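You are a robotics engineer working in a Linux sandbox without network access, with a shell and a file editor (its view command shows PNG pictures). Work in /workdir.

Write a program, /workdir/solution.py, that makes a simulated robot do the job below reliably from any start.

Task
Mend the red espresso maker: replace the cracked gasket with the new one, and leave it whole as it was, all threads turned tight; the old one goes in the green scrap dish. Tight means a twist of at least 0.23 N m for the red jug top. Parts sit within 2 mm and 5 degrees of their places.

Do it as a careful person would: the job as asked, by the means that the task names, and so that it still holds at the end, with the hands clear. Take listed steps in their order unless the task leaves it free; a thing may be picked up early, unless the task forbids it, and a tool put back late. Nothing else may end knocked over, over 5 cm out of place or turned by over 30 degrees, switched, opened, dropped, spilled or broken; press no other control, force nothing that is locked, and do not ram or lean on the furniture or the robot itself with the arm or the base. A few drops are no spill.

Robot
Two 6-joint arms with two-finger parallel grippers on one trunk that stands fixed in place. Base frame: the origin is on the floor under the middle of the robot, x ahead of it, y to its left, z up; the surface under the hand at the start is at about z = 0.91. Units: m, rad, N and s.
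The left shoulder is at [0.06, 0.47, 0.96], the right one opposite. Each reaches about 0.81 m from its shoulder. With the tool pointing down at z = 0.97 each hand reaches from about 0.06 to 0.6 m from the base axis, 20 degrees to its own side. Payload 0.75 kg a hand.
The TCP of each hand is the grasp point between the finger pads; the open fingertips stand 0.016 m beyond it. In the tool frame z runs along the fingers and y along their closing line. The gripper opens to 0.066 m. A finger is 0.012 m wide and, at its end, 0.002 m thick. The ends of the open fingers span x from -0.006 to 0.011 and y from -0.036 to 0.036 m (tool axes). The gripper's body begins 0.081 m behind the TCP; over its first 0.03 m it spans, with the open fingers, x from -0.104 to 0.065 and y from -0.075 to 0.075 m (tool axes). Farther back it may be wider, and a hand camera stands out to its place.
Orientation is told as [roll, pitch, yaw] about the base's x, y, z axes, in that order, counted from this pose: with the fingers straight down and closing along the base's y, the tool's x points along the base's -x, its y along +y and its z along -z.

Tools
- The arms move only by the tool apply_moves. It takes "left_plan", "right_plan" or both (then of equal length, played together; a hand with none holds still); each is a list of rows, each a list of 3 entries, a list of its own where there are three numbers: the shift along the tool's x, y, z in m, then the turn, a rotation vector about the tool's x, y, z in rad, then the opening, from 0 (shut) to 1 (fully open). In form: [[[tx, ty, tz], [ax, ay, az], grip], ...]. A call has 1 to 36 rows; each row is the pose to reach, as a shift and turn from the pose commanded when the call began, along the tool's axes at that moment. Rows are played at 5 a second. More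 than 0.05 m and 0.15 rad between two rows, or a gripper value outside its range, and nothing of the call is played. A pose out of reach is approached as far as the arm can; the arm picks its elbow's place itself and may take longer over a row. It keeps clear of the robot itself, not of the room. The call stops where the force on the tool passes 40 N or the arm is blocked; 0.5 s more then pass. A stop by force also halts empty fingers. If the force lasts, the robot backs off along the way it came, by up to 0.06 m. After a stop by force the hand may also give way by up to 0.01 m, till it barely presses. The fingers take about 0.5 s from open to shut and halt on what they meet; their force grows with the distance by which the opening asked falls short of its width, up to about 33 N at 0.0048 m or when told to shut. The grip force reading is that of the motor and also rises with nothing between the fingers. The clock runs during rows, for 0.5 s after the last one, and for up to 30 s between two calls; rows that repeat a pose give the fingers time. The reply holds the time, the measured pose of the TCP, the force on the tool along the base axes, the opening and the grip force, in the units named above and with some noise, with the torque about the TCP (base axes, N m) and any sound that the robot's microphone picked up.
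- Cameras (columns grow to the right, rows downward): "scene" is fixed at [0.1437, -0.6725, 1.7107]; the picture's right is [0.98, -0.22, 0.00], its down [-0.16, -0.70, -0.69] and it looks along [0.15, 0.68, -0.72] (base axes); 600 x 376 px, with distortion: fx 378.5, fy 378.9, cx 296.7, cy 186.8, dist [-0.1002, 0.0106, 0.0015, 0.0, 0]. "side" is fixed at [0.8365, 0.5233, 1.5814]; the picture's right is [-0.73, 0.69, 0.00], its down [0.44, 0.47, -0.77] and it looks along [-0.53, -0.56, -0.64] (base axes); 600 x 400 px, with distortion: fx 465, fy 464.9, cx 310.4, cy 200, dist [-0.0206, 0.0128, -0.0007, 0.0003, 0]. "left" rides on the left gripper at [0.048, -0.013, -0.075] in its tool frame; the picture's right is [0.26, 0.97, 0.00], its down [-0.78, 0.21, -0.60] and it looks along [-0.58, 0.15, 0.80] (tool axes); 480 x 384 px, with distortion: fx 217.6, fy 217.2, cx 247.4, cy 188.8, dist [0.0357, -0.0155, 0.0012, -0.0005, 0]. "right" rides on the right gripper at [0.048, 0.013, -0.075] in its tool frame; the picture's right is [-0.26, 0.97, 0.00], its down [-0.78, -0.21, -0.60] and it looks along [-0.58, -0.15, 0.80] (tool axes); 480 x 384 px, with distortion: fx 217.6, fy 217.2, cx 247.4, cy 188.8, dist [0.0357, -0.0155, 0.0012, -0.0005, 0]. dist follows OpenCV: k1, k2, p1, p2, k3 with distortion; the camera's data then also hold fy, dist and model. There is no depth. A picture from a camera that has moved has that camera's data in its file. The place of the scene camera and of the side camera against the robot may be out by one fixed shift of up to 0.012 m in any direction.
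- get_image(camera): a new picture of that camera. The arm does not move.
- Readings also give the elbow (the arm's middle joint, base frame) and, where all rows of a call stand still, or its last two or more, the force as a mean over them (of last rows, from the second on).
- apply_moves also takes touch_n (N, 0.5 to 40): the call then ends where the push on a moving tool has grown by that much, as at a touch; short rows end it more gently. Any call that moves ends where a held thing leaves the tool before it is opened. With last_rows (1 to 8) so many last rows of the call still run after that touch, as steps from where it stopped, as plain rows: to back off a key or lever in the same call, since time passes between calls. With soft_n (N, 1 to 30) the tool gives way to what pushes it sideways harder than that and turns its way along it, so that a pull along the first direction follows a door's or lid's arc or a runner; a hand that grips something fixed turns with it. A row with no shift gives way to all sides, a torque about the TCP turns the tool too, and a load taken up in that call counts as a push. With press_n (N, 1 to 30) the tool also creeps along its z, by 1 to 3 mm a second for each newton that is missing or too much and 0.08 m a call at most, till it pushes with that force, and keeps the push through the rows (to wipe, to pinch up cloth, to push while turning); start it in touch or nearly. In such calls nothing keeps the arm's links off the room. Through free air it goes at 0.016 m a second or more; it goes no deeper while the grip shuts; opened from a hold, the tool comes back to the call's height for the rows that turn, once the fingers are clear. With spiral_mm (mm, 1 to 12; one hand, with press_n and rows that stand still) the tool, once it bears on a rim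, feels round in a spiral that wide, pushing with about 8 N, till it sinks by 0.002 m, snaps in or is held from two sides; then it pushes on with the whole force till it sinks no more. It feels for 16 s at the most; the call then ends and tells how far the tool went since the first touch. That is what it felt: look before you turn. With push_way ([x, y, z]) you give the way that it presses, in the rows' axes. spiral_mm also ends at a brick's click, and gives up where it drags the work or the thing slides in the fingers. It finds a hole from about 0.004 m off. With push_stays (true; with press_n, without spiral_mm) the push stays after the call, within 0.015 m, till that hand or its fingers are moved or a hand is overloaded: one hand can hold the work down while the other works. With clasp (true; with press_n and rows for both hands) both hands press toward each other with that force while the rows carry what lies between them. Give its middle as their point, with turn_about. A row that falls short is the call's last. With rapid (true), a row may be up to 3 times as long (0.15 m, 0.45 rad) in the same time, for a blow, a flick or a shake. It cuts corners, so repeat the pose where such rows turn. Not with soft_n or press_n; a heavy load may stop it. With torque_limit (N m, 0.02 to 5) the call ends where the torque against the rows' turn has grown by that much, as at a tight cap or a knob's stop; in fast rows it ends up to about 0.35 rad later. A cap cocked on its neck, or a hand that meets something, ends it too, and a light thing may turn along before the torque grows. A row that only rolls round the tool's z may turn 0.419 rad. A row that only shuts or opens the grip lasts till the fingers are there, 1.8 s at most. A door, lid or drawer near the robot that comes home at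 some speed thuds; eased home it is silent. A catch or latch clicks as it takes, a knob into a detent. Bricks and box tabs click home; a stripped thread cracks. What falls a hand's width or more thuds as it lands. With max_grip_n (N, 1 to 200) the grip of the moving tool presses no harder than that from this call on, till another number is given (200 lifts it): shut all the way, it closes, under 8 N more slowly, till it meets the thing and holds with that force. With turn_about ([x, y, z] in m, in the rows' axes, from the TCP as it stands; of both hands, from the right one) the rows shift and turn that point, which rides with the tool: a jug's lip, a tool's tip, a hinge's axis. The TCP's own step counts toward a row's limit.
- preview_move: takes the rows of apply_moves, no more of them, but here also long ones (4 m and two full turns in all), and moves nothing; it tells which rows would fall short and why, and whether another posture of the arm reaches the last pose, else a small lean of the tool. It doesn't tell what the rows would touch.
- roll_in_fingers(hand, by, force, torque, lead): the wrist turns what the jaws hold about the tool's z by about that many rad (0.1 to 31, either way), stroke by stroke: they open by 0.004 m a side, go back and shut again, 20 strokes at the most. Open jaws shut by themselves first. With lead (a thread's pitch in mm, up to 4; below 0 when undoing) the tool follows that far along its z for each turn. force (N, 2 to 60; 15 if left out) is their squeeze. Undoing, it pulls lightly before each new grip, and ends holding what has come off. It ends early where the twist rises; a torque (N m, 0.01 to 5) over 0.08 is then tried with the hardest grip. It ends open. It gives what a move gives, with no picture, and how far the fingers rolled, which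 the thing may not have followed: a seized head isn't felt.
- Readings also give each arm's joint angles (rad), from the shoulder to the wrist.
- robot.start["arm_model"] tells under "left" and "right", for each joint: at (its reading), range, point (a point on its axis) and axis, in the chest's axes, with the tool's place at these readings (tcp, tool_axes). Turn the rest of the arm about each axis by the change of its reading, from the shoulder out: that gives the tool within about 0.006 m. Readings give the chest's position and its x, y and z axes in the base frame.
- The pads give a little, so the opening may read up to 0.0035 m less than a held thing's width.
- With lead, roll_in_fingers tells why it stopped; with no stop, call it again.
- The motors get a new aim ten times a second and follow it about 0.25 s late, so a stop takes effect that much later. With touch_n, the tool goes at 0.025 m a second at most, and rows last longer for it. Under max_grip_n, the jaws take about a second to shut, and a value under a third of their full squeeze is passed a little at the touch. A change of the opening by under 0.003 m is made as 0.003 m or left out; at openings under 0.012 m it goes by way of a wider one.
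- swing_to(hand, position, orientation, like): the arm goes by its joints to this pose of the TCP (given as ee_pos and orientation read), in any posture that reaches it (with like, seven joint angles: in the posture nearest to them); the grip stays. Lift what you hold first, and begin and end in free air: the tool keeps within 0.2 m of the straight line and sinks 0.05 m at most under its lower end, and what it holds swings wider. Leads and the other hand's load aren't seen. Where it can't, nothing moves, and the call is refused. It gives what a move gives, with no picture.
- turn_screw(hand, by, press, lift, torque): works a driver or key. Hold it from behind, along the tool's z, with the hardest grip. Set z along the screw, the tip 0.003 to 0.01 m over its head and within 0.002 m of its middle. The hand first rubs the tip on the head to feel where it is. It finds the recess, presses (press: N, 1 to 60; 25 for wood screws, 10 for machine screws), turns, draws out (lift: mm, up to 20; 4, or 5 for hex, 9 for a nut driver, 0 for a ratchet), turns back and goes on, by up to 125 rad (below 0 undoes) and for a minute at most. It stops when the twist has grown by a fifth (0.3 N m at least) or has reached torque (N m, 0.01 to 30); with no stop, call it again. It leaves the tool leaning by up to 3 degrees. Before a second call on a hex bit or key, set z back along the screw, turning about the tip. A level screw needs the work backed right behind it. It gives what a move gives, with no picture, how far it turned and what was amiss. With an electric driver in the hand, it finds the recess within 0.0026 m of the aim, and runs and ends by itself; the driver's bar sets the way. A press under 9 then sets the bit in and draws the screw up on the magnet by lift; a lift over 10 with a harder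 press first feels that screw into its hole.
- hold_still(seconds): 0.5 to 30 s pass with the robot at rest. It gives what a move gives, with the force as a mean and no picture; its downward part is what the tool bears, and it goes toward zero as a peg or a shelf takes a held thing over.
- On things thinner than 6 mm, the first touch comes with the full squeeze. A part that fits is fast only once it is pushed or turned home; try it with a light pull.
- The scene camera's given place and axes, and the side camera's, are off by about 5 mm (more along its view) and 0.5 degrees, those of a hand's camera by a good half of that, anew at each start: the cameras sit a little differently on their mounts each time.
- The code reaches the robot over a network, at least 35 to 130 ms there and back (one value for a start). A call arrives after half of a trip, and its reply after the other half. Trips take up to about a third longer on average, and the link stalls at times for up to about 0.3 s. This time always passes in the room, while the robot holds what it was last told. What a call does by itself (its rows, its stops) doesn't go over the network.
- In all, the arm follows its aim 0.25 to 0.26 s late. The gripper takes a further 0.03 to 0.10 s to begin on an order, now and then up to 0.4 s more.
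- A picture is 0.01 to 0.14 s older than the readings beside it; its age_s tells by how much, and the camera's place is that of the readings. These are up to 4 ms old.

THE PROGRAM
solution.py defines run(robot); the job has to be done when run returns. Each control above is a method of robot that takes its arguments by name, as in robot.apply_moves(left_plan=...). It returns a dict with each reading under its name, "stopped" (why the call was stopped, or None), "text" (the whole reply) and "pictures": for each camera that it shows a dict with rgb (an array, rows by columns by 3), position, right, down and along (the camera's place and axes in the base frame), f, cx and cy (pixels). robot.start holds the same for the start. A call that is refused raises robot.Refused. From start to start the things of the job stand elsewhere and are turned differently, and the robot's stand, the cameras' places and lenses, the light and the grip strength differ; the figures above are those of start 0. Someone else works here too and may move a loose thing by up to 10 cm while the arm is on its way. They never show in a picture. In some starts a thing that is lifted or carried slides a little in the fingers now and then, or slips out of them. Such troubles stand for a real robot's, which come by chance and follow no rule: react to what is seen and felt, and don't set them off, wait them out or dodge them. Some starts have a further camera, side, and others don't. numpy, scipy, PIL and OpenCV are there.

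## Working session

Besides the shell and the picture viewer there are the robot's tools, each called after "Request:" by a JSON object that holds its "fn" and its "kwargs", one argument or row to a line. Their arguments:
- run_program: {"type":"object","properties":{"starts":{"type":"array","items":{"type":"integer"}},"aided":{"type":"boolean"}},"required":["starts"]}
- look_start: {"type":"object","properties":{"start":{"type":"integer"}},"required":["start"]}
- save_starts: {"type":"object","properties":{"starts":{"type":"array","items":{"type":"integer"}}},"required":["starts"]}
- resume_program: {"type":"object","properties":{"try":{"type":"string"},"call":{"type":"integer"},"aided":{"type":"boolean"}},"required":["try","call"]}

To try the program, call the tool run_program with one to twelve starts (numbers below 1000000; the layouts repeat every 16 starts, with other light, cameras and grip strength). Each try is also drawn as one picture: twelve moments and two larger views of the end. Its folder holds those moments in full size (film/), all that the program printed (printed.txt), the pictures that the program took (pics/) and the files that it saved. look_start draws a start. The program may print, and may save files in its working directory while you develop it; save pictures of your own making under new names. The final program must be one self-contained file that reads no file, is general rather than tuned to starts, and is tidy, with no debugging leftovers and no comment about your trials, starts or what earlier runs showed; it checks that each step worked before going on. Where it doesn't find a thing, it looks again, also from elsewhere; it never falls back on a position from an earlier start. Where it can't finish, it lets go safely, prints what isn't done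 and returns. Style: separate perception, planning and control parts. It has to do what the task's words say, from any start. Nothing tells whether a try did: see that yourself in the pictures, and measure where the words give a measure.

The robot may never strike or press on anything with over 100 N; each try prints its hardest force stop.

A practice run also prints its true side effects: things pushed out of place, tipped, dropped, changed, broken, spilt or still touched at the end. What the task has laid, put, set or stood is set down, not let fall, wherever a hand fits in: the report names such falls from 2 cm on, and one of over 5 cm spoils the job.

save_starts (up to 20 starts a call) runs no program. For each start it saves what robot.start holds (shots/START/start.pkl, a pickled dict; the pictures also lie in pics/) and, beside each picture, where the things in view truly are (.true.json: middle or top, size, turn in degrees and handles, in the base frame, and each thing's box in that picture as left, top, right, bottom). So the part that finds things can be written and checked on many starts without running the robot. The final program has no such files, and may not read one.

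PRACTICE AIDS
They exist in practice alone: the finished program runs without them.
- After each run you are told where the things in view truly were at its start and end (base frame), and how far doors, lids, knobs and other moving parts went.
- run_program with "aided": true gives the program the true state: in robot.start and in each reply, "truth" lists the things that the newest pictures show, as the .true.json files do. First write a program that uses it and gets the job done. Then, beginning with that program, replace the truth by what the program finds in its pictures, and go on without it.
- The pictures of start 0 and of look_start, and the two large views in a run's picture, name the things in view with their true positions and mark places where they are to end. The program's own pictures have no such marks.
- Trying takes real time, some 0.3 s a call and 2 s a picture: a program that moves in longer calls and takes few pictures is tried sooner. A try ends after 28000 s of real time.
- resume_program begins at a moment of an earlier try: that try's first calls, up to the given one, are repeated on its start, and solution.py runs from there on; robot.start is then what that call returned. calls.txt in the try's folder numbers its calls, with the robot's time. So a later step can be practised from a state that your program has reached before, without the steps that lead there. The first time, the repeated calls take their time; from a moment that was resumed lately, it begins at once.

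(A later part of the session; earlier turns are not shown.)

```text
170 STOPPED stopped in row 5 (right hand): the held thing left the tool; the commanded pose is now the measured one
Setback: the jug does not come off.
177 SETBACK the jug does not come off
Setback: the jug has moved.
182 SETBACK the jug has moved
Setback: the jug has moved.
221 SETBACK the jug has moved
301 STOPPED stopped in row 5 (right hand): the held thing left the tool; the commanded pose is now the measured one
Setback: the jug does not come off.
308 SETBACK the jug does not come off
Setback: the jug has moved.
313 SETBACK the jug has moved
Setback: the jug has moved.
355 SETBACK the jug has moved
439 STOPPED stopped in row 3 (right hand): the held thing left the tool; the commanded pose is now the measured one
Setback: the jug does not come off.
446 SETBACK the jug does not come off
Setback: the jug has moved.
451 SETBACK the jug has moved
Setback: the jug has moved.
491 SETBACK the jug has moved
491 == TROUBLE the jug has moved
  File "solution.py", line 2797, in run
    say('== STEP', k, what, 'pics', ROBOT.pics, '%.0fs' % (time.time() - t0), 'clock', job.link.readings['clock']); save(job, 'state%d.pkl' % k); job.persist(step)
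                                                                                                                                                  ~~~~~~~~~~~^^^^^^
  File "solution.py", line 2673, in persist
    raise Trouble(str(setback))

start 9: the program ran to its end; ended at 708 s after 484 calls; force stops 0; side effects: sp top is still touched; picture: runs/057_start9/film.png
truly, at the start (base frame, m): two-cup boiler middle [0.398, 0.24, 0.939], turned -145.0 degrees; new gasket middle [0.511, -0.094, 0.932], turned -99.0 degrees; red jug top middle [0.407, 0.247, 1.013], turned -145.0 degrees; scrap top [0.521, 0.389, 0.914], turned -106.0 degrees; green scrap dish middle [0.521, 0.389, 0.919], turned -106.0 degrees; espresso cup middle [0.645, -0.32, 0.938], turned 150.0 degrees; pantry cupboard drawer middle [0.54, 0.235, 0.781], slid to 0.0 (shut 0.0, open 0.475)
truly, at the end (base frame, m): two-cup boiler middle [0.246, 0.246, 0.801], turned 97.0 degrees; new gasket middle [0.511, -0.094, 0.932], turned -99.0 degrees; red jug top middle [0.189, 0.256, 0.857], turned -74.0 degrees; scrap top [0.521, 0.389, 0.914], turned -106.0 degrees; green scrap dish middle [0.521, 0.389, 0.919], turned -106.0 degrees; kitchen scale tare button middle [0.664, 0.135, 0.929], slid to -0.0 (shut 0.0, open 0.002); pantry cupboard drawer middle [0.54, 0.235, 0.781], slid to -0.0 (shut 0.0, open 0.475); spares box middle [0.511, -0.094, 0.92], turned -99.0 degrees
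truly, parts that move: pantry cupboard drawer slides from 0 (shut) to 475 (open) mm: 0 at the start, 0 to 0 on the way, -0 at the end; kitchen scale tare button slides from 0 (shut) to 2 (open) mm: -0 at the start, -0 to -0 on the way, -0 at the end; top cutlery unit drawer slides from 0 (shut) to 475 (open) mm: 0 at the start, 0 to 0 on the way, 0 at the end
Setback: the jug is not where it was.
113 SETBACK the jug is not where it was
192 STOPPED stopped in row 9 (right hand): the held thing left the tool; the commanded pose is now the measured one
Setback: the jug does not come off.
200 SETBACK the jug does not come off
Setback: the jug has moved.
205 SETBACK the jug has moved
Setback: the jug has moved.
245 SETBACK the jug has moved
317 STOPPED stopped in row 7 (right hand): the held thing left the tool; the commanded pose is now the measured one
Setback: the jug does not come off.
325 SETBACK the jug does not come off
Setback: the jug has moved.
331 SETBACK the jug has moved
Setback: the jug has moved.
368 SETBACK the jug has moved
440 STOPPED stopped in row 9 (right hand): the held thing left the tool; the commanded pose is now the measured one
447 SOUND heard: thud
Setback: the jug does not come off.
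449 SETBACK the jug does not come off
Setback: the jug is not where it was.
455 SETBACK the jug is not where it was
484 == TROUBLE the jug is not to be found
  File "solution.py", line 2675, in persist
    self.hands.refind(setback.name)
    ~~~~~~~~~~~~~~~~~^^^^^^^^^^^^^^
  File "solution.py", line 2056, in refind
    self.search(name)
    ~~~~~~~~~~~^^^^^^
  File "solution.py", line 2051, in search
    raise Trouble(f"the {name} is not to be found")

start 11: the program ran to its end; ended at 520 s after 341 calls; force stops 0; side effects: none; picture: runs/057_start11/film.png
truly, at the start (base frame, m): two-cup boiler middle [0.363, 0.39, 0.939], turned -139.0 degrees; new gasket middle [0.381, 0.019, 0.932], turned -79.0 degrees; red jug top middle [0.372, 0.398, 1.013], turned -139.0 degrees; scrap top [0.367, 0.252, 0.914], turned 97.0 degrees; green scrap dish middle [0.367, 0.252, 0.919], turned 97.0 degrees; pantry cupboard drawer middle [0.49, 0.335, 0.781], slid to 0.0 (shut 0.0, open 0.475); kitchen scale tare button middle [0.614, 0.235, 0.929], slid to -0.0 (shut 0.0, open 0.002); espresso cup middle [0.595, -0.22, 0.938], turned 150.0 degrees
truly, at the end (base frame, m): two-cup boiler middle [0.384, 0.147, 0.948], turned -16.0 degrees; new gasket middle [0.545, -0.063, 0.912], turned 139.0 degrees; red jug top middle [0.37, 0.067, 0.942], turned 163.0 degrees; scrap top [0.369, 0.276, 0.914], turned 86.0 degrees; spares box middle [0.417, -0.016, 0.92], turned -81.0 degrees; green scrap dish middle [0.369, 0.276, 0.919], turned 86.0 degrees; kitchen scale tare button middle [0.614, 0.235, 0.929], slid to -0.0 (shut 0.0, open 0.002); saucer middle [0.65, 0.1, 0.918], turned -90.0 degrees; saucer middle [0.63, -0.04, 0.918], turned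 -90.0 degrees; top cutlery unit drawer middle [0.49, -0.098, 0.78], slid to 0.0 (shut 0.0, open 0.475); pantry cupboard drawer middle [0.49, 0.335, 0.781], slid to 0.0 (shut 0.0, open 0.475)
truly, parts that move: pantry cupboard drawer slides from 0 (shut) to 475 (open) mm: 0 at the start, 0 to 0 on the way, 0 at the end; kitchen scale tare button slides from 0 (shut) to 2 (open) mm: -0 at the start, -0 to -0 on the way, -0 at the end; top cutlery unit drawer slides from 0 (shut) to 475 (open) mm: 0 at the start, 0 to 0 on the way, 0 at the end; second cutlery unit drawer slides from 0 (shut) to 475 (open) mm: 0 at the start, 0 to 0 on the way, 0 at the end
Setback: the jug is not where it was.
108 SETBACK the jug is not where it was
193 STOPPED stopped in row 5 (right hand): the held thing left the tool; the commanded pose is now the measured one
Setback: the jug does not come off.
201 SETBACK the jug does not come off
Setback: the jug has moved.
206 SETBACK the jug has moved
Setback: the jug has moved.
247 SETBACK the jug has moved
321 STOPPED stopped in row 9 (right hand): the held thing left the tool; the commanded pose is now the measured one
328 SOUND heard: thud
Setback: the jug does not come off.
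329 SETBACK the jug does not come off
Setback: the jug is not where it was.
334 SETBACK the jug is not where it was
341 == TROUBLE there is no clear way for the hand
  File "solution.py", line 2131, in stand_up_jug
    self.travel(arm, lever.hover(world.fallen, 0.04), style.opening)
    ~~~~~~~~~~~^^^^^^^^^^^^^^^^^^^^^^^^^^^^^^^^^^^^^^^^^^^^^^^^^^^^^
  File "solution.py", line 2027, in travel
    for q in plan_route(arm.chain, arm.read_q() + errors, last, arm.opening, self.world.solids(), self.other(arm).balls):
             ~~~~~~~~~~^^^^^^^^^^^^^^^^^^^^^^^^^^^^^^^^^^^^^^^^^^^^^^^^^^^^^^^^^^^^^^^^^^^^^^^^^^^^^^^^^^^^^^^^^^^^^^^^^
  File "solution.py", line 1362, in plan_route
    raise Trouble("there is no clear way for the hand")

start 12: the program ran to its end; ended at 851 s after 580 calls; force stops 0; side effects: sp top is still touched; sp worn does not stay where it was left; sp top does not stay where it was left; picture: runs/057_start12/film.png
truly, at the start (base frame, m): two-cup boiler middle [0.404, -0.144, 0.939], turned -147.0 degrees; new gasket middle [0.372, -0.017, 0.932], turned -110.0 degrees; red jug top middle [0.414, -0.138, 1.013], turned -147.0 degrees; scrap top [0.462, 0.298, 0.914], turned -154.0 degrees; green scrap dish middle [0.462, 0.298, 0.919], turned -154.0 degrees
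truly, at the end (base frame, m): two-cup boiler middle [0.427, -0.131, 0.968], turned -50.0 degrees; new gasket middle [0.372, -0.017, 0.932], turned -110.0 degrees; red jug top middle [0.423, -0.145, 1.047], turned -176.0 degrees; scrap top [0.462, 0.298, 0.914], turned -154.0 degrees; spares box middle [0.372, -0.017, 0.92], turned -110.0 degrees; espresso cup middle [0.595, -0.27, 0.938], turned 150.0 degrees; saucer middle [0.63, -0.09, 0.918], turned -90.0 degrees; top cutlery unit drawer middle [0.49, -0.148, 0.78], slid to 0.0 (shut 0.0, open 0.475); teaspoon middle [0.68, -0.175, 0.917], turned 5.0 degrees; saucer middle [0.65, 0.05, 0.918], turned -90.0 degrees; espresso cup middle [0.7, -0.28, 0.938], turned 110.0 degrees; kitchen scale tare button middle [0.614, 0.185, 0.929], slid to -0.0 (shut 0.0, open 0.002); mug middle [0.81, -0.06, 0.957], turned -140.0 degrees; second cutlery unit drawer middle [0.49, -0.148, 0.637], slid to 0.0 (shut 0.0, open 0.475)
truly, parts that move: pantry cupboard drawer slides from 0 (shut) to 475 (open) mm: 0 at the start, 0 to 0 on the way, 0 at the end; kitchen scale tare button slides from 0 (shut) to 2 (open) mm: -0 at the start, -0 to -0 on the way, -0 at the end; top cutlery unit drawer slides from 0 (shut) to 475 (open) mm: 0 at the start, 0 to 0 on the way, 0 at the end; second cutlery unit drawer slides from 0 (shut) to 475 (open) mm: 0 at the start, 0 to 0 on the way, 0 at the end
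Setback: the jug is not where it was.
114 SETBACK the jug is not where it was
194 STOPPED stopped in row 9 (left hand): the held thing left the tool; the commanded pose is now the measured one
Setback: the jug does not come off.
203 SETBACK the jug does not come off
Setback: the jug has moved.
209 SETBACK the jug has moved
314 STOPPED stopped in row 9 (left hand): the held thing left the tool; the commanded pose is now the measured one
Setback: the jug does not come off.
323 SETBACK the jug does not come off
Setback: the jug has moved.
328 SETBACK the jug has moved
Setback: the jug has moved.
364 SETBACK the jug has moved
434 STOPPED stopped in row 9 (left hand): the held thing left the tool; the commanded pose is now the measured one
437 STOPPED stopped in row 8 (left hand): the held thing left the tool; the commanded pose is now the measured one
Setback: the jug does not come off.
446 SETBACK the jug does not come off
Setback: the jug has moved.
452 SETBACK the jug has moved
Setback: the jug has moved.
490 SETBACK the jug has moved
569 STOPPED stopped in row 5 (left hand): the held thing left the tool; the commanded pose is now the measured one
572 STOPPED stopped in row 4 (left hand): the held thing left the tool; the commanded pose is now the measured one
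Setback: the jug does not come off.
580 SETBACK the jug does not come off
580 == TROUBLE the jug does not come off
  File "solution.py", line 2797, in run
    say('== STEP', k, what, 'pics', ROBOT.pics, '%.0fs' % (time.time() - t0), 'clock', job.link.readings['clock']); save(job, 'state%d.pkl' % k); job.persist(step)
                                                                                                                                                  ~~~~~~~~~~~^^^^^^
  File "solution.py", line 2673, in persist
    raise Trouble(str(setback))

start 13: the program ran to its end; ended at 840 s after 584 calls; force stops 0; side effects: sp top is still touched; picture: runs/057_start13/film.png
truly, at the start (base frame, m): two-cup boiler middle [0.325, 0.117, 0.939], turned -118.0 degrees; new gasket middle [0.476, -0.109, 0.932], turned -122.0 degrees; red jug top middle [0.331, 0.127, 1.013], turned -118.0 degrees; scrap top [0.462, 0.241, 0.914], turned 180.0 degrees; green scrap dish middle [0.462, 0.241, 0.919], turned 180.0 degrees; espresso cup middle [0.595, -0.32, 0.938], turned 150.0 degrees; kitchen scale tare button middle [0.614, 0.135, 0.929], slid to -0.0 (shut 0.0, open 0.002); pantry cupboard drawer middle [0.49, 0.235, 0.781], slid to 0.0 (shut 0.0, open 0.475); spares box middle [0.476, -0.109, 0.92], turned -122.0 degrees
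truly, at the end (base frame, m): two-cup boiler middle [0.336, 0.191, 0.939], turned 77.0 degrees; new gasket middle [0.476, -0.109, 0.932], turned -122.0 degrees; red jug top middle [0.33, 0.201, 1.019], turned -61.0 degrees; scrap top [0.462, 0.241, 0.914], turned 180.0 degrees; spares box middle [0.476, -0.109, 0.92], turned -122.0 degrees; green scrap dish middle [0.462, 0.241, 0.919], turned 180.0 degrees; kitchen scale tare button middle [0.614, 0.135, 0.929], slid to -0.0 (shut 0.0, open 0.002); saucer middle [0.65, 0.0, 0.918], turned -90.0 degrees; pantry cupboard drawer middle [0.49, 0.235, 0.781], slid to 0.0 (shut 0.0, open 0.475); top cutlery unit drawer middle [0.49, -0.198, 0.78], slid to 0.0 (shut 0.0, open 0.475); saucer middle [0.63, -0.14, 0.918], turned -90.0 degrees; kitchen scale middle [0.7, 0.19, 0.919], turned -90.0 degrees; espresso cup middle [0.595, -0.32, 0.938], turned 150.0 degrees
truly, parts that move: kitchen scale tare button slides from 0 (shut) to 2 (open) mm: -0 at the start, -0 to -0 on the way, -0 at the end; pantry cupboard drawer slides from 0 (shut) to 475 (open) mm: 0 at the start, 0 to 0 on the way, 0 at the end; top cutlery unit drawer slides from 0 (shut) to 475 (open) mm: 0 at the start, 0 to 0 on the way, 0 at the end; second cutlery unit drawer slides from 0 (shut) to 475 (open) mm: 0 at the start, 0 to 0 on the way, 0 at the end
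Setback: the jug is not where it was.
91 SETBACK the jug is not where it was
183 STOPPED stopped in row 6 (right hand): the held thing left the tool; the commanded pose is now the measured one
Setback: the jug does not come off.
190 SETBACK the jug does not come off
Setback: the jug has moved.
195 SETBACK the jug has moved
Setback: the jug has moved.
236 SETBACK the jug has moved
321 STOPPED stopped in row 6 (right hand): the held thing left the tool; the commanded pose is now the measured one
Setback: the jug does not come off.
328 SETBACK the jug does not come off
Setback: the jug has moved.
333 SETBACK the jug has moved
Setback: the jug has moved.
372 SETBACK the jug has moved
Setback: the jug does not come off.
458 SETBACK the jug does not come off
Setback: the jug is not where it was.
492 SETBACK the jug is not where it was
577 STOPPED stopped in row 5 (right hand): the held thing left the tool; the commanded pose is now the measured one
Setback: the jug does not come off.
584 SETBACK the jug does not come off
584 == TROUBLE the jug does not come off
  File "solution.py", line 2797, in run
    say('== STEP', k, what, 'pics', ROBOT.pics, '%.0fs' % (time.time() - t0), 'clock', job.link.readings['clock']); save(job, 'state%d.pkl' % k); job.persist(step)
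                                                                                                                                                  ~~~~~~~~~~~^^^^^^
  File "solution.py", line 2673, in persist
    raise Trouble(str(setback))

start 14: the program ran to its end; ended at 754 s after 509 calls; force stops 0; side effects: none; picture: runs/057_start14/film.png
truly, at the start (base frame, m): two-cup boiler middle [0.406, 0.102, 0.939], turned -99.0 degrees; new gasket middle [0.387, -0.057, 0.932], turned -70.0 degrees; red jug top middle [0.408, 0.113, 1.013], turned -99.0 degrees; scrap top [0.509, 0.399, 0.914], turned -81.0 degrees; green scrap dish middle [0.509, 0.399, 0.919], turned -81.0 degrees; spares box middle [0.387, -0.057, 0.92], turned -70.0 degrees; kitchen scale tare button middle [0.614, 0.185, 0.929], slid to -0.0 (shut 0.0, open 0.002); espresso cup middle [0.595, -0.27, 0.938], turned 150.0 degrees; pantry cupboard drawer middle [0.49, 0.285, 0.781], slid to 0.0 (shut 0.0, open 0.475)
truly, at the end (base frame, m): two-cup boiler middle [0.384, 0.196, 0.939], turned 33.0 degrees; new gasket middle [0.387, -0.057, 0.932], turned -70.0 degrees; red jug top middle [0.391, 0.205, 1.019], turned -130.0 degrees; scrap top [0.509, 0.399, 0.914], turned -81.0 degrees; spares box middle [0.387, -0.057, 0.92], turned -70.0 degrees; kitchen scale tare button middle [0.614, 0.185, 0.929], slid to -0.0 (shut 0.0, open 0.002); saucer middle [0.65, 0.05, 0.918], turned -90.0 degrees; saucer middle [0.63, -0.09, 0.918], turned -90.0 degrees; green scrap dish middle [0.509, 0.399, 0.919], turned -81.0 degrees; top cutlery unit drawer middle [0.49, -0.148, 0.78], slid to 0.0 (shut 0.0, open 0.475); pantry cupboard drawer middle [0.49, 0.285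, 0.781], slid to 0.0 (shut 0.0, open 0.475); kitchen scale middle [0.7, 0.24, 0.919], turned -90.0 degrees; teaspoon middle [0.68, -0.175, 0.917], turned 5.0 degrees; espresso cup middle [0.595, -0.27, 0.938], turned 150.0 degrees; mug middle [0.81, -0.06, 0.957], turned -140.0 degrees
truly, parts that move: kitchen scale tare button slides from 0 (shut) to 2 (open) mm: -0 at the start, -0 to -0 on the way, -0 at the end; pantry cupboard drawer slides from 0 (shut) to 475 (open) mm: 0 at the start, 0 to 0 on the way, 0 at the end; top cutlery unit drawer slides from 0 (shut) to 475 (open) mm: 0 at the start, 0 to 0 on the way, 0 at the end; second cutlery unit drawer slides from 0 (shut) to 475 (open) mm: 0 at the start, 0 to 0 on the way, 0 at the end
Setback: the jug is not where it was.
111 SETBACK the jug is not where it was
193 STOPPED stopped in row 7 (right hand): the held thing left the tool; the commanded pose is now the measured one
Setback: the jug does not come off.
201 SETBACK the jug does not come off
Setback: the jug has moved.
206 SETBACK the jug has moved
Setback: the jug has moved.
243 SETBACK the jug has moved
333 STOPPED stopped in row 3 (right hand): the held thing left the tool; the commanded pose is now the measured one
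Setback: the jug does not come off.
341 SETBACK the jug does not come off
Setback: the jug has moved.
346 SETBACK the jug has moved
Setback: the jug has moved.
384 SETBACK the jug has moved
457 STOPPED stopped in row 5 (right hand): the held thing left the tool; the commanded pose is now the measured one
Setback: the jug does not come off.
465 SETBACK the jug does not come off
Setback: the jug has moved.
470 SETBACK the jug has moved
Setback: the jug has moved.
509 SETBACK the jug has moved
509 == TROUBLE the jug has moved
  File "solution.py", line 2797, in run
    say('== STEP', k, what, 'pics', ROBOT.pics, '%.0fs' % (time.time() - t0), 'clock', job.link.readings['clock']); save(job, 'state%d.pkl' % k); job.persist(step)
                                                                                                                                                  ~~~~~~~~~~~^^^^^^
  File "solution.py", line 2673, in persist
    raise Trouble(str(setback))
```

```bash
cd /workdir; ls; ls src dev; wc -l src/*; cat src/h_job.py
```

```text
__pycache__
dev
pics
runs
shots
solution.py
src
start0
dev:
b1.py
b2.py
b3.py
base.py
ck.py
common.py
crank.py
cs.py
dj.py
e1.py
e10.py
e11.py
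e12.py
e13.py
e14.py
e15.py
e16.py
e17.py
e18.py
e19.py
e2.py
e20.py
e21.py
e22.py
e23.py
e3.py
e4.py
e5.py
e6.py
e7.py
e8.py
e9.py
ed.py
en.py
en2.py
en3.py
f1.py
final.py
final_v1.py
fq.py
gk.py
h1.py
hm.py
hm2.py
hook.py
hook2.py
hook2_old.py
j1.py
j2.py
jt.py
k1.py
k2.py
kin.py
lay.py
lg.py
lib.py
lint.py
loc.py
mk.sh
mont.py
ov.py
p1.py
p2.py
pl.py
pl2.py
pm.py
q1.py
q10.py
q11.py
q12.py
q13.py
q14.py
q15.py
q16.py
q17.py
q2.py
q3.py
q4.py
q5.py
q6.py
q7.py
q8.py
q9.py
r1.py
r2.py
r3.py
r4.py
rp.py
s1.py
s2.py
s3.py
s4.py
s5.py
s6.py
show.sh
sp.py
src_explore
src_v1
src_v2
src_v3
src_v4
src_v5
surv0.pkl
surv1.pkl
surv10.pkl
surv11.pkl
surv12.pkl
surv13.pkl
surv14.pkl
surv15.pkl
surv2.pkl
surv3.pkl
surv4.pkl
surv5.pkl
surv6.pkl
surv7.pkl
surv8.pkl
surv9.pkl
sv.py
sv2.py
sv3.py
t1.py
t2.py
t3.py
t4.py
t5.py
t6.py
t7.py
t8.py
th.py
tj.py
tr.py
ts.py
tt.py
tw.py
v1.py
v2.py
v3.py
va.py
views.py
vw.py
world0.pkl
world1.pkl
world10.pkl
world11.pkl
world12.pkl
world13.pkl
world14.pkl
world15.pkl
world2.pkl
world3.pkl
world4.pkl
world5.pkl
world6.pkl
world7.pkl
world8.pkl
world9.pkl
x1.py
x10.py
x11.py
x12.py
x13.py
x14.py
x2.py
x3.py
x4.py
x5.py
x6.py
x7.py
x8.py
x9.py
zp.py
zt.py

src:
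a_geometry.py
b_counter.py
c_things.py
c_world.py
d_chain.py
e_plans.py
f_arm.py
g_hands.py
h_job.py
   157 src/a_geometry.py
   320 src/b_counter.py
   432 src/c_things.py
   258 src/c_world.py
   138 src/d_chain.py
   452 src/e_plans.py
   238 src/f_arm.py
   314 src/g_hands.py
   386 src/h_job.py
  2695 total
# ----------------------------------------------------------------------------
# Control: the job
# ----------------------------------------------------------------------------

HOLD_SLACK = np.array([0.0007, 0.0007, 0.001, 0.015, 0.015, 0.02])
HOLD_WIDTHS = (0.0595, 0.0642)
CRANK_SLACK = np.array([0.0015, 0.001, 0.0015, 0.015, 0.015, 0.03])
CENTRING_SLACK = np.array([0.0015, 0.00015, 0.0006, 0.012, 0.035, 0.05])
SEAL_TORQUE, TIGHT_TORQUE, LOOSENING_TORQUE = 0.18, 0.5, 1.6
STEP_ATTEMPTS, SEALING_ATTEMPTS = 10, 8
LONGEST_STROKE = 5.2
OVERTURN = 1.2
SNUG = math.radians(42)
FIRST_CRANK = math.radians(80)


class Job:
    def __init__(self, robot):
        self.link, self.world = Link(robot), World()
        self.hands = Hands(self.link, self.world)
        self.arms, self.planner = self.hands.arms, self.hands.planner
        self.setup = None

    def steps(self):
        return [("find the things", self.survey),
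                ("take the jug off", self.take_jug_off),
                ("lay the filter plate aside", self.park_plate),
                ("put the cracked gasket in the dish", self.scrap_gasket),
                ("fit the new gasket", self.fit_gasket),
                ("put the filter plate back", self.fit_plate),
                ("screw the jug on tight", self.seal),
                ("stand the pot where it stood", self.restore)]

    # Finding the things

    def survey(self):
        world = self.world
        if not world.counter.views:
            self.map_counter()
        self.discover("jug")
        self.scale_map()
        self.look_behind_pot()
        for name in BLOCKS:
            self.discover(name)
        world.note("new gasket", lying("new gasket", world.places["box"].p, FLOORS["box"]))
        world.chart()

    def map_counter(self):
        counter = self.world.counter
        counter.add(View("scene", self.link.robot.start["pictures"]["scene"]))
        for arm in self.arms.values():
            views = []
            for pose in lookouts(arm.hand):
                arm.swing(arm.chain.posture(pose))
                views.append(arm.look())
                if views[-1].located:
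                    counter.add(views[-1])
            arm.mount = fit_mount(arm.nominal_mount, views) or arm.mount
            for view in views:
                view.mount = arm.mount
        counter.adjust()
        self._relearn()

    def discover(self, name):
        """Finds a thing in the pictures so far, or else in more pictures from other places."""
        further = [(hand, pose) for hand in HANDS for pose in lookouts(hand, FURTHER_LOOKOUTS)]
        while not self.world.discover(name):
            if not further:
                raise Trouble(f"the {name} is not to be found")
            self.map_from(*further.pop(0))

    def map_from(self, hand, pose):
        arm = self.hands.alone(hand)
        self.hands.travel(arm, arm.chain.leaned(pose))
        view = arm.look()
        if view.located:
            self.world.counter.add(view)

    def look_behind_pot(self):
        place = self.world.places["jug"].p + [0.07, 0, 0]
        arm = self.arms[self.planner.nearest_hand(place)]
        self.map_from(arm.hand, arm.chain.drawn_in(above(arm.chain, place, 0.185)))

    def scale_map(self):
        """Takes the map's scale from the jug's known size in a close view."""
        world = self.world
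        for roll in (0.0, 0.5, -0.5, 1.0):
            jug = world.jug_on(world.places["boiler"])
            arm = self.hands.alone(self.planner.nearest_hand(jug.p))
            self.hands.travel(arm, arm.chain.leaned(above(arm.chain, jug.p, 0.185, roll)))
            view = arm.look()
            seen, size, share = fit_edges(view, jug, [0.03, 0.03, 0, 0, 0, 0], jug_edges, (25, 15, 8, 4, 3), True)
            say("size", size, share)
            if view.located and share > 0.6 and apart(seen, jug) < 0.02:
                world.counter.add(view)
                world.counter.rescale(seen.p, 1 / size)
                self._relearn()
                world.note("jug", handle_yaw(view, seen))
                return
            world.note("jug", find_jug(view, jug) or jug)
        raise Trouble("the red espresso maker can't be seen from near")

    def _relearn(self):
        for arm in self.arms.values():
            arm.forget()
            for view in self.world.counter.views:
                if view.camera == arm.hand:
                    arm.learn(view)

    # Two hands at the pot

    def arrange(self, twist=0.0):
        """Stands the pot so that both hands can work at it."""
        world, boiler = self.world, self.world.places["boiler"]
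        self.setup = setup = self.planner.setup(twist)
        say("setup", setup.worker, setup.boiler, math.degrees(setup.way))
        if apart(boiler, setup.boiler) > 0.002 or abs(wrapped(boiler.yaw - setup.boiler.yaw)) > 0.02:
            self.hands.bring("jug", [world.jug_on(setup.boiler)], keep_turn=True)
        if apart(world.places["boiler"], setup.boiler) > 0.012:
            raise Setback("the pot does not stand where it was put")

    @contextmanager
    def boiler_held(self):
        """The helper grips the boiler's waist from the side, and presses it on the counter."""
        world, arm, way = self.world, self.arms[self.setup.helper], self.setup.way
        self.hands.travel(arm, holder_pose(world.places["boiler"], way, WATCH_BACK), FULL_OPENING)
        reached = WATCH_BACK
        try:
            for back, ease in ((0.06, 4), (0.04, 2), (0.018, 1), (0.0, 1)):
                if not world.align(arm.look()):
                    raise Missing("jug")
                goal, reached = holder_pose(world.places["boiler"], way, back), back
                arm.move(goal, 0.003 + back / 5)
                arm.settle(goal, ease * HOLD_SLACK)
            world.touched()
            if not HOLD_WIDTHS[0] < arm.shut() < HOLD_WIDTHS[1]:
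                raise Setback("the fingers did not close on the boiler's waist")
            say("holder", arm.opening)
            arm.relax(rows=3, press=13)
            yield
        finally:
            arm.open()
            backs = np.arange(reached, WATCH_BACK + 0.001, 0.008)
            arm.follow([holder_pose(world.places["boiler"], way, back) for back in backs])

    def crank(self, sense, span, limit):
        """Turns the held pot's jug with the worker's open hand, till the torque passes a limit. Gives each step's torque."""
        world, hands, arm = self.world, self.hands, self.arms[self.setup.worker]
        jug = world.places["jug"]
        span = min(span, HANDLE_SWEEP - sense * wrapped(jug.yaw - self.setup.way))
        span, spanner = best_spanner(arm.chain, jug, sense, span)
        hands.travel(arm, arm.chain.leaned(spanner.pose(jug, 0, SPANNER_SLACK, 0.05)), FULL_OPENING)
        angle, torques = 0.0, [0.0]
        try:
            for up in (0.022, 0.0):
                jug = hands.confirm(arm, "jug")
                goal = spanner.pose(jug, 0, SPANNER_SLACK, up)
                arm.move(goal, 0.005 + up / 4)
                arm.settle(goal, CRANK_SLACK)
            arm.move(spanner.pose(jug), twist=0.04)
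            while angle < span - 0.01 and torques[-1] < limit:
                sealing = world.twist + sense * angle < 0.5
                step = min((0.05 if sense < 0 else 0.12) * (1 if sealing else 2.5), span - angle)
                poses = between(spanner.pose(jug, angle), spanner.pose(jug, angle + step), 1, 0.04)
                if arm.follow(poses) and arm.follow(poses[-1:], 2):
                    raise Setback("the hand was stopped at the jug's handle")
                angle += step
                torques.append(arm.wrist_torque)
                say("crank", torques[-1])
        finally:
            angle = max(0.0, angle + sense * wrapped(arm.pose.yaw - spanner.pose(jug, angle).yaw))
            world.turn_jug(sense * angle)
            up = max(0.0, arm.pose.height - spanner.pose(jug).height - 0.002)
            arm.move(spanner.pose(jug, angle, SPANNER_SLACK, up), twist=0.05)
            arm.move(arm.chain.leaned(arm.pose.shifted(UP * (0.04 - up))), 0.008)
        return torques

    def twirl(self, arm, angle):
        """Turns the jug by its knob in one stroke, and keeps hold of it."""
        jug = self.world.places["jug"]
        spin = bearing(jug.p - arm.chain.shoulder) - angle / 2 - jug.yaw
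        self.hands.take(arm, "jug", Pose([0, 0, 0]).spun(spin) @ grip_on("jug", arm.hand, 0))
        arm.screw(angle, SEATS["jug"] * angle / THREAD, 22 if angle > 0 else 14)
        say("twirl", angle, arm.wrist_torque)
        self.world.turn_jug(angle)

    def read_valve(self, arm):
        for pose in valve_lookouts(arm.chain, self.world.places["boiler"], self.world.twist):
            self.hands.travel(arm, pose, FULL_OPENING)
            view = arm.look()
            if (self.world.twist is None or self.world.recheck("jug", view)) and self.world.read_valve(view):
                say("valve", self.world.places["boiler"], self.world.twist and math.degrees(self.world.twist))
                return
        raise Missing("boiler" if self.world.twist is None else "jug")

    def loosen(self):
        self.arrange(self.world.twist if self.world.twist > SNUG else 0.0)
        with self.boiler_held():
            torques = self.crank(1, CRANK_SPAN, LOOSENING_TORQUE)
        if torques[-1] > LOOSENING_TORQUE:
            raise Setback("the jug does not come loose")

    def take_jug_off(self):
        """Screws the jug off by its knob, while the helper watches whether the boiler stays behind; then stands it aside."""
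        world, hands = self.world, self.hands
        if world.twist is None:
            return
        if world.twist < SNUG:
            self.loosen()
        if apart(world.places["boiler"], self.setup.boiler) > 0.02:
            self.arrange()
        worker, helper = self.arms[self.setup.worker], self.arms[self.setup.helper]
        hands.travel(helper, holder_pose(world.places["boiler"], self.setup.way, WATCH_BACK))
        if THREAD + OVERTURN - world.twist > LONGEST_STROKE:
            self.twirl(worker, (THREAD + OVERTURN - world.twist) / 2)
            hands.let_go(worker, "jug")
        self.twirl(worker, max(OVERTURN, THREAD + OVERTURN - world.twist))
        worker.relax()
        standing = worker.pose
        hands.held = hands.held._replace(grip=world.places["jug"].inverse() @ standing)
        before = helper.look()
        worker.rise(0.019, 0.003)
        if not stays_behind(before, helper.look(), world.places["boiler"]):
            worker.move(standing.shifted(UP * -0.002), 0.003)
            hands.let_go(worker, "jug")
            self.read_valve(worker)
            self.loosen()
            raise Setback("the jug does not come off")
        world.opened()
        hands.retire(helper)
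        hands.deliver(self.planner.jug_stand(hands.held))

    # The parts

    def park_plate(self):
        world = self.world
        if world.off_seat("plate") < 0.06:
            self.hands.bring("plate", self.planner.parking("plate", self.planner.nearest_hand(world.places["boiler"].p)))

    def scrap_gasket(self):
        world, name = self.world, "old gasket"
        if world.off_seat(name) < 0.005:
            self.hands.unseat(name)
        if not world.in_dish(name):
            self.hands.bring(name, [lying(name, world.places["dish"].p, FLOORS["dish"])], "dish")
        if not world.in_dish(name):
            raise Setback("the cracked gasket does not lie in the dish")

    def fit_gasket(self):
        world, name = self.world, "new gasket"
        if world.off_seat(name) > 0.004:
            self.hands.bring(name, [world.seat(name)], "boiler")
        if world.off_seat(name) < 0.004 and not world.seated(name, 0.0016):
            self.centre(name)
        if not world.seated(name):
            raise Setback("the new gasket does not lie in its seat")

    def fit_plate(self):
        world = self.world
        if "plate" not in world.stack():
            self.fit_gasket()
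            self.hands.bring("plate", [world.seat("plate")], "boiler")
        if world.off_seat("plate") < 0.004:
            self.centre("plate")
        world.lined_up = world.seated("plate")
        if not world.lined_up:
            self.park_plate()
            self.hands.search("new gasket")
            raise Setback("the filter plate does not lie in its seat")

    def centre(self, name):
        """Lines a part up with the boiler's neck, by closing the fingers lightly on both, twice crosswise. The plate is
        narrower than the neck, so each time the fingers then rise straight up and close on it alone."""
        world, hands = self.world, self.hands
        arm = hands.alone(self.planner.nearest_hand(world.places["boiler"].p))
        for roll in (math.pi / 2, 0.0):
            hands.travel(arm, above(arm.chain, world.places["boiler"].p, 0.08, roll), FULL_OPENING)
            middle = (hands.confirm(arm, name).p + world.places["boiler"].p) / 2
            goal = above(arm.chain, middle, 0.0555, roll)
            arm.settle(goal.shifted(UP * 0.016), 3 * HOLD_SLACK, FINGERTIP)
            arm.move(goal, 0.004)
            arm.settle(goal, np.array([0.0015, 0.0007, 0.0012, 0.01, 0.02, 0.1]), FINGERTIP)
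            arm.shut(5)
            say("centre", arm.opening)
            if name == "plate":
                goal = arm.pose.shifted(UP * (COUNTER + SEATS[name] - arm.pose.outward(FINGERTIP)[2]))
                arm.open()
                arm.hinge(FINGERTIP, goal.height - arm.pose.height)
                if arm.settle(goal, CENTRING_SLACK, FINGERTIP, 30):
                    arm.shut(5)
                    say("centre", arm.opening, (arm.miss(goal, FINGERTIP) * 1000).round(2))
            arm.open()
            arm.rise(0.02)
        hands.confirm(arm, name)

    def fit_jug(self):
        """Stands the jug on the boiler, turned so that it will come tight as it was."""
        world, hands = self.world, self.hands
        if world.twist is None:
            if not world.lined_up:
                self.fit_plate()
            self.read_valve(hands.alone(self.planner.nearest_hand(world.places["boiler"].p)))
            hands.bring("jug", [world.seat("jug").spun(THREAD)], "boiler", keep_turn=True)

    def spin_down(self):
        """Screws the jug down by its knob, till it is snug or the boiler turns along."""
        world, hands = self.world, self.hands
        arm = hands.alone(self.planner.nearest_hand(world.places["jug"].p))
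        for _ in range(3):
            before = world.twist
            strokes = math.ceil((before - SNUG) / LONGEST_STROKE) if before > FIRST_CRANK else 0
            for _ in range(strokes):
                self.twirl(arm, (SNUG - before) / strokes)
                hands.let_go(arm, "jug")
            self.read_valve(arm)
            if world.twist < FIRST_CRANK or abs(before - world.twist) < 0.5:
                return

    def tighten(self, overrun):
        """Turns the jug home, and at most so far beyond. Tells whether it has sealed: the torque has to build up over
        the last degrees and stay, and the jug has to end as it was on the boiler."""
        world = self.world
        self.spin_down()
        self.arrange()
        with self.boiler_held():
            torques = self.crank(-1, max(world.twist, 0.0) + overrun, TIGHT_TORQUE)
        self.read_valve(self.hands.alone(self.setup.worker))
        print(f"The jug is turned with {torques[-1]:.2f} N m, to {math.degrees(world.twist):.0f} degrees from where it was.")
        say("tight", math.degrees(world.twist), world.places["jug"].height)
        if world.twist > 0.17 and torques[-1] < TIGHT_TORQUE:
            raise Setback("the jug is not yet home")
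        return min(torques[-5:]) > SEAL_TORQUE and max(torques[-2:]) > 0.3 and abs(world.twist) < 0.17

    def seal(self):
        """Closes the pot. If it does not seal, it is opened and the parts are lined up anew."""
        for attempts_left in reversed(range(SEALING_ATTEMPTS)):
            self.persist(self.fit_jug)
            if self.persist(lambda: self.tighten(0.35 if attempts_left else math.inf)):
                return
            if attempts_left:
                print("It does not feel sealed, so the pot is opened again.")
                say("NOT SEALED")
                self.persist(self.take_jug_off)
        print("Not done: the jug is turned as far as it goes, but it does not feel sealed.")

    def restore(self):
        world = self.world
        if apart(world.places["boiler"], world.home) > 0.02 or abs(wrapped(world.places["jug"].yaw - world.home.yaw)) > 0.25:
            self.hands.bring("jug", [world.home], keep_turn=True)

    # Going through the steps

    def persist(self, step):
        """Does a step, which takes up its work again wherever a setback has left it."""
        for attempts_left in reversed(range(STEP_ATTEMPTS)):
            try:
                self.hands.stand_up_jug()
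                return step()
            except Setback as setback:
                print(f"Setback: {setback}.")
                say("SETBACK", setback)
                self.hands.set_down()
                if not attempts_left:
                    raise Trouble(str(setback))
                if isinstance(setback, Missing):
                    self.hands.refind(setback.name)

    def withdraw(self):
        with suppress(Trouble):
            self.hands.set_down()
        for arm in sorted(self.arms.values(), key=lambda arm: -arm.pose.height):
            with suppress(Trouble):
                self.hands.retire(arm)


def run(robot):
    job = Job(robot)
    steps = job.steps()
    try:
        while steps:
            job.persist(steps[0][1])
            del steps[0]
    except Trouble as trouble:
        print(f"Stopped, as {trouble}. Not done: {'; '.join(what for what, _ in steps)}.")
    finally:
        job.withdraw()
```

```bash
cd /workdir; cat dev/x14.py; cat dev/mk.sh; ls runs | tail -15; grep -n -i -E "DROP|twirl|valve|SETBACK|CRANK|slip" runs/057_start0/log.txt 2>/dev/null | cut -c1-220 | head -80
```

```text
def topple(self):
    world, hands = self.world, self.hands
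    rng = np.random.default_rng(int(abs(world.places['jug'].p[0]) * 1e6))
    for k in range(2):
        jug = world.places['jug']; arm = hands.alone(self.planner.nearest_hand(jug.p)); solids = world.solids('jug')
        for angle in rng.uniform(-math.pi, math.pi, 200):
            d = heading(angle); pts = np.array([jug.p + d * s for s in (0.05, 0.09, 0.13)]); pts[:, 2] = COUNTER + 0.03
            poses = [arm.chain.leaned(above(arm.chain, jug.p + d * s, 0.097 + (0.006 if 0.0 < s else 0) - max(0, s - 0.035) * 0.4)) for s in np.arange(-0.035, 0.066, 0.01)]
            if world.room(pts).min() > 0.05 and clearance(np.c_[pts, [0.05] * 3], solids) > 0 and all(arm.chain.posture(p) is not None for p in poses) \
                    and min(clearance(hand_balls(p, 0), solids) for p in poses) > 0.01 and pts[:, 0].min() > world.front + 0.09 and norm((pts[-1] - arm.chain.shoulder)[:2]) > 0.27: break
        else: say('VERDICT no direction'); return
        hands.travel(arm, poses[0].shifted(UP * 0.04), 0.0); arm.move(poses[0]); arm.follow(poses); arm.move(arm.chain.leaned(arm.pose.shifted(UP * 0.04))); arm.open()
        arm.look(); say('VERDICT toppled', math.degrees(angle), truth('jug'))
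        hands.refind('jug'); say('VERDICT found', world.fallen, truth('jug'))
        self.persist(lambda: None); say('VERDICT stood', world.places['jug'], truth('jug'))
_steps = Job.steps
Job.steps = lambda self: _steps(self)[:2] + [('topple', lambda: topple(self))]
_follow = Arm.follow
def _f(self, poses, rest=1):
    r = _follow(self, poses, rest)
    if rest == 3: self.look(); say('VERDICT lever', fmt(self.miss(poses[-1])), self.opening, truth('jug'))
    return r
Arm.follow = _f
_call = Link.call
def _capped(self, name, **k):
    if self.readings['clock'] > 1000: raise RuntimeError('clock cap')
    return _call(self, name, **k)
Link.call = _capped
LOUD += ('lever',)
DROPS = [2]
_deliver = Hands.deliver
def _d(self, target, support=None):
    if self.held.name == 'jug' and self.world.twist is None and DROPS[0]:
        DROPS[0] -= 1; arm = self.arms[self.held.hand]
        if DROPS[0] == 0: arm.rise(0.008, 0.004)
        arm.open(0.033); arm.shut(); say('VERDICT dropped', tw(), truth('jug'))
    return _deliver(self, target, support)
Hands.deliver = _d
LOUD = tuple(x for x in LOUD if x != 'lever')
#!/bin/bash
# mk.sh VERBOSE [RESUME] [LAST] [extra file]
cd /workdir
(cat src/*.py; echo "VERBOSE = ${1:-0}; RESUME = ${2:-None}; LAST = ${3:-99}"; cat dev/hook2.py; [ -n "$4" ] && cat $4) > solution.py
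python3 -m py_compile solution.py && python3 -m pyflakes solution.py 2>/dev/null | head
056_start7
056_start8
056_start9
057_start0
057_start1
057_start11
057_start12
057_start13
057_start14
057_start2
057_start4
057_start5
057_start6
057_start8
057_start9
6:80 CRANK 6:31 13:22 21:14 28:11 35:11 52:12 69:09 72:10
8:82 twirl 4.6902 0.1554
9:94 twirl 4.6902 0.1454
11:101 VERDICT dropped 230.0000 T [0.382, 0.111, 1.019] y111.0 t0 [0.966, 1.073]
12:103 SETBACK the jug is not where it was
15:128 twirl 1.2000 0.1654
17:139 valve (378.7 129.4 h0.0 t0.0 y71) 234.4290
22:192 CRANK 231:87 232:22 231:51
24:199 CRANK 231:03 231:01
25:199 SETBACK the jug does not come off
26:204 SETBACK the jug has moved
30:242 twirl 2.6363 0.2217
31:248 SETBACK the jug has moved
32:258 twirl 2.6363 0.2113
34:269 valve (388.7 151.1 h0.0 t0.0 y-69) 230.5704
39:329 CRANK 231:97 232:34 232:36
41:336 CRANK 232:02 232:01
42:336 SETBACK the jug does not come off
43:341 SETBACK the jug has moved
47:373 twirl 2.6698 0.0729
48:379 SETBACK the jug has moved
49:388 twirl 2.6698 0.0343
51:400 valve (405.5 191.4 h0.0 t0.0 y-16) 85.6452
56:449 CRANK 231:91 231:26 232:27
58:456 CRANK 232:00 232:04
59:456 SETBACK the jug does not come off
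60:461 SETBACK the jug has moved
64:493 twirl 3.9348 0.2408
65:499 SETBACK the jug has moved
```

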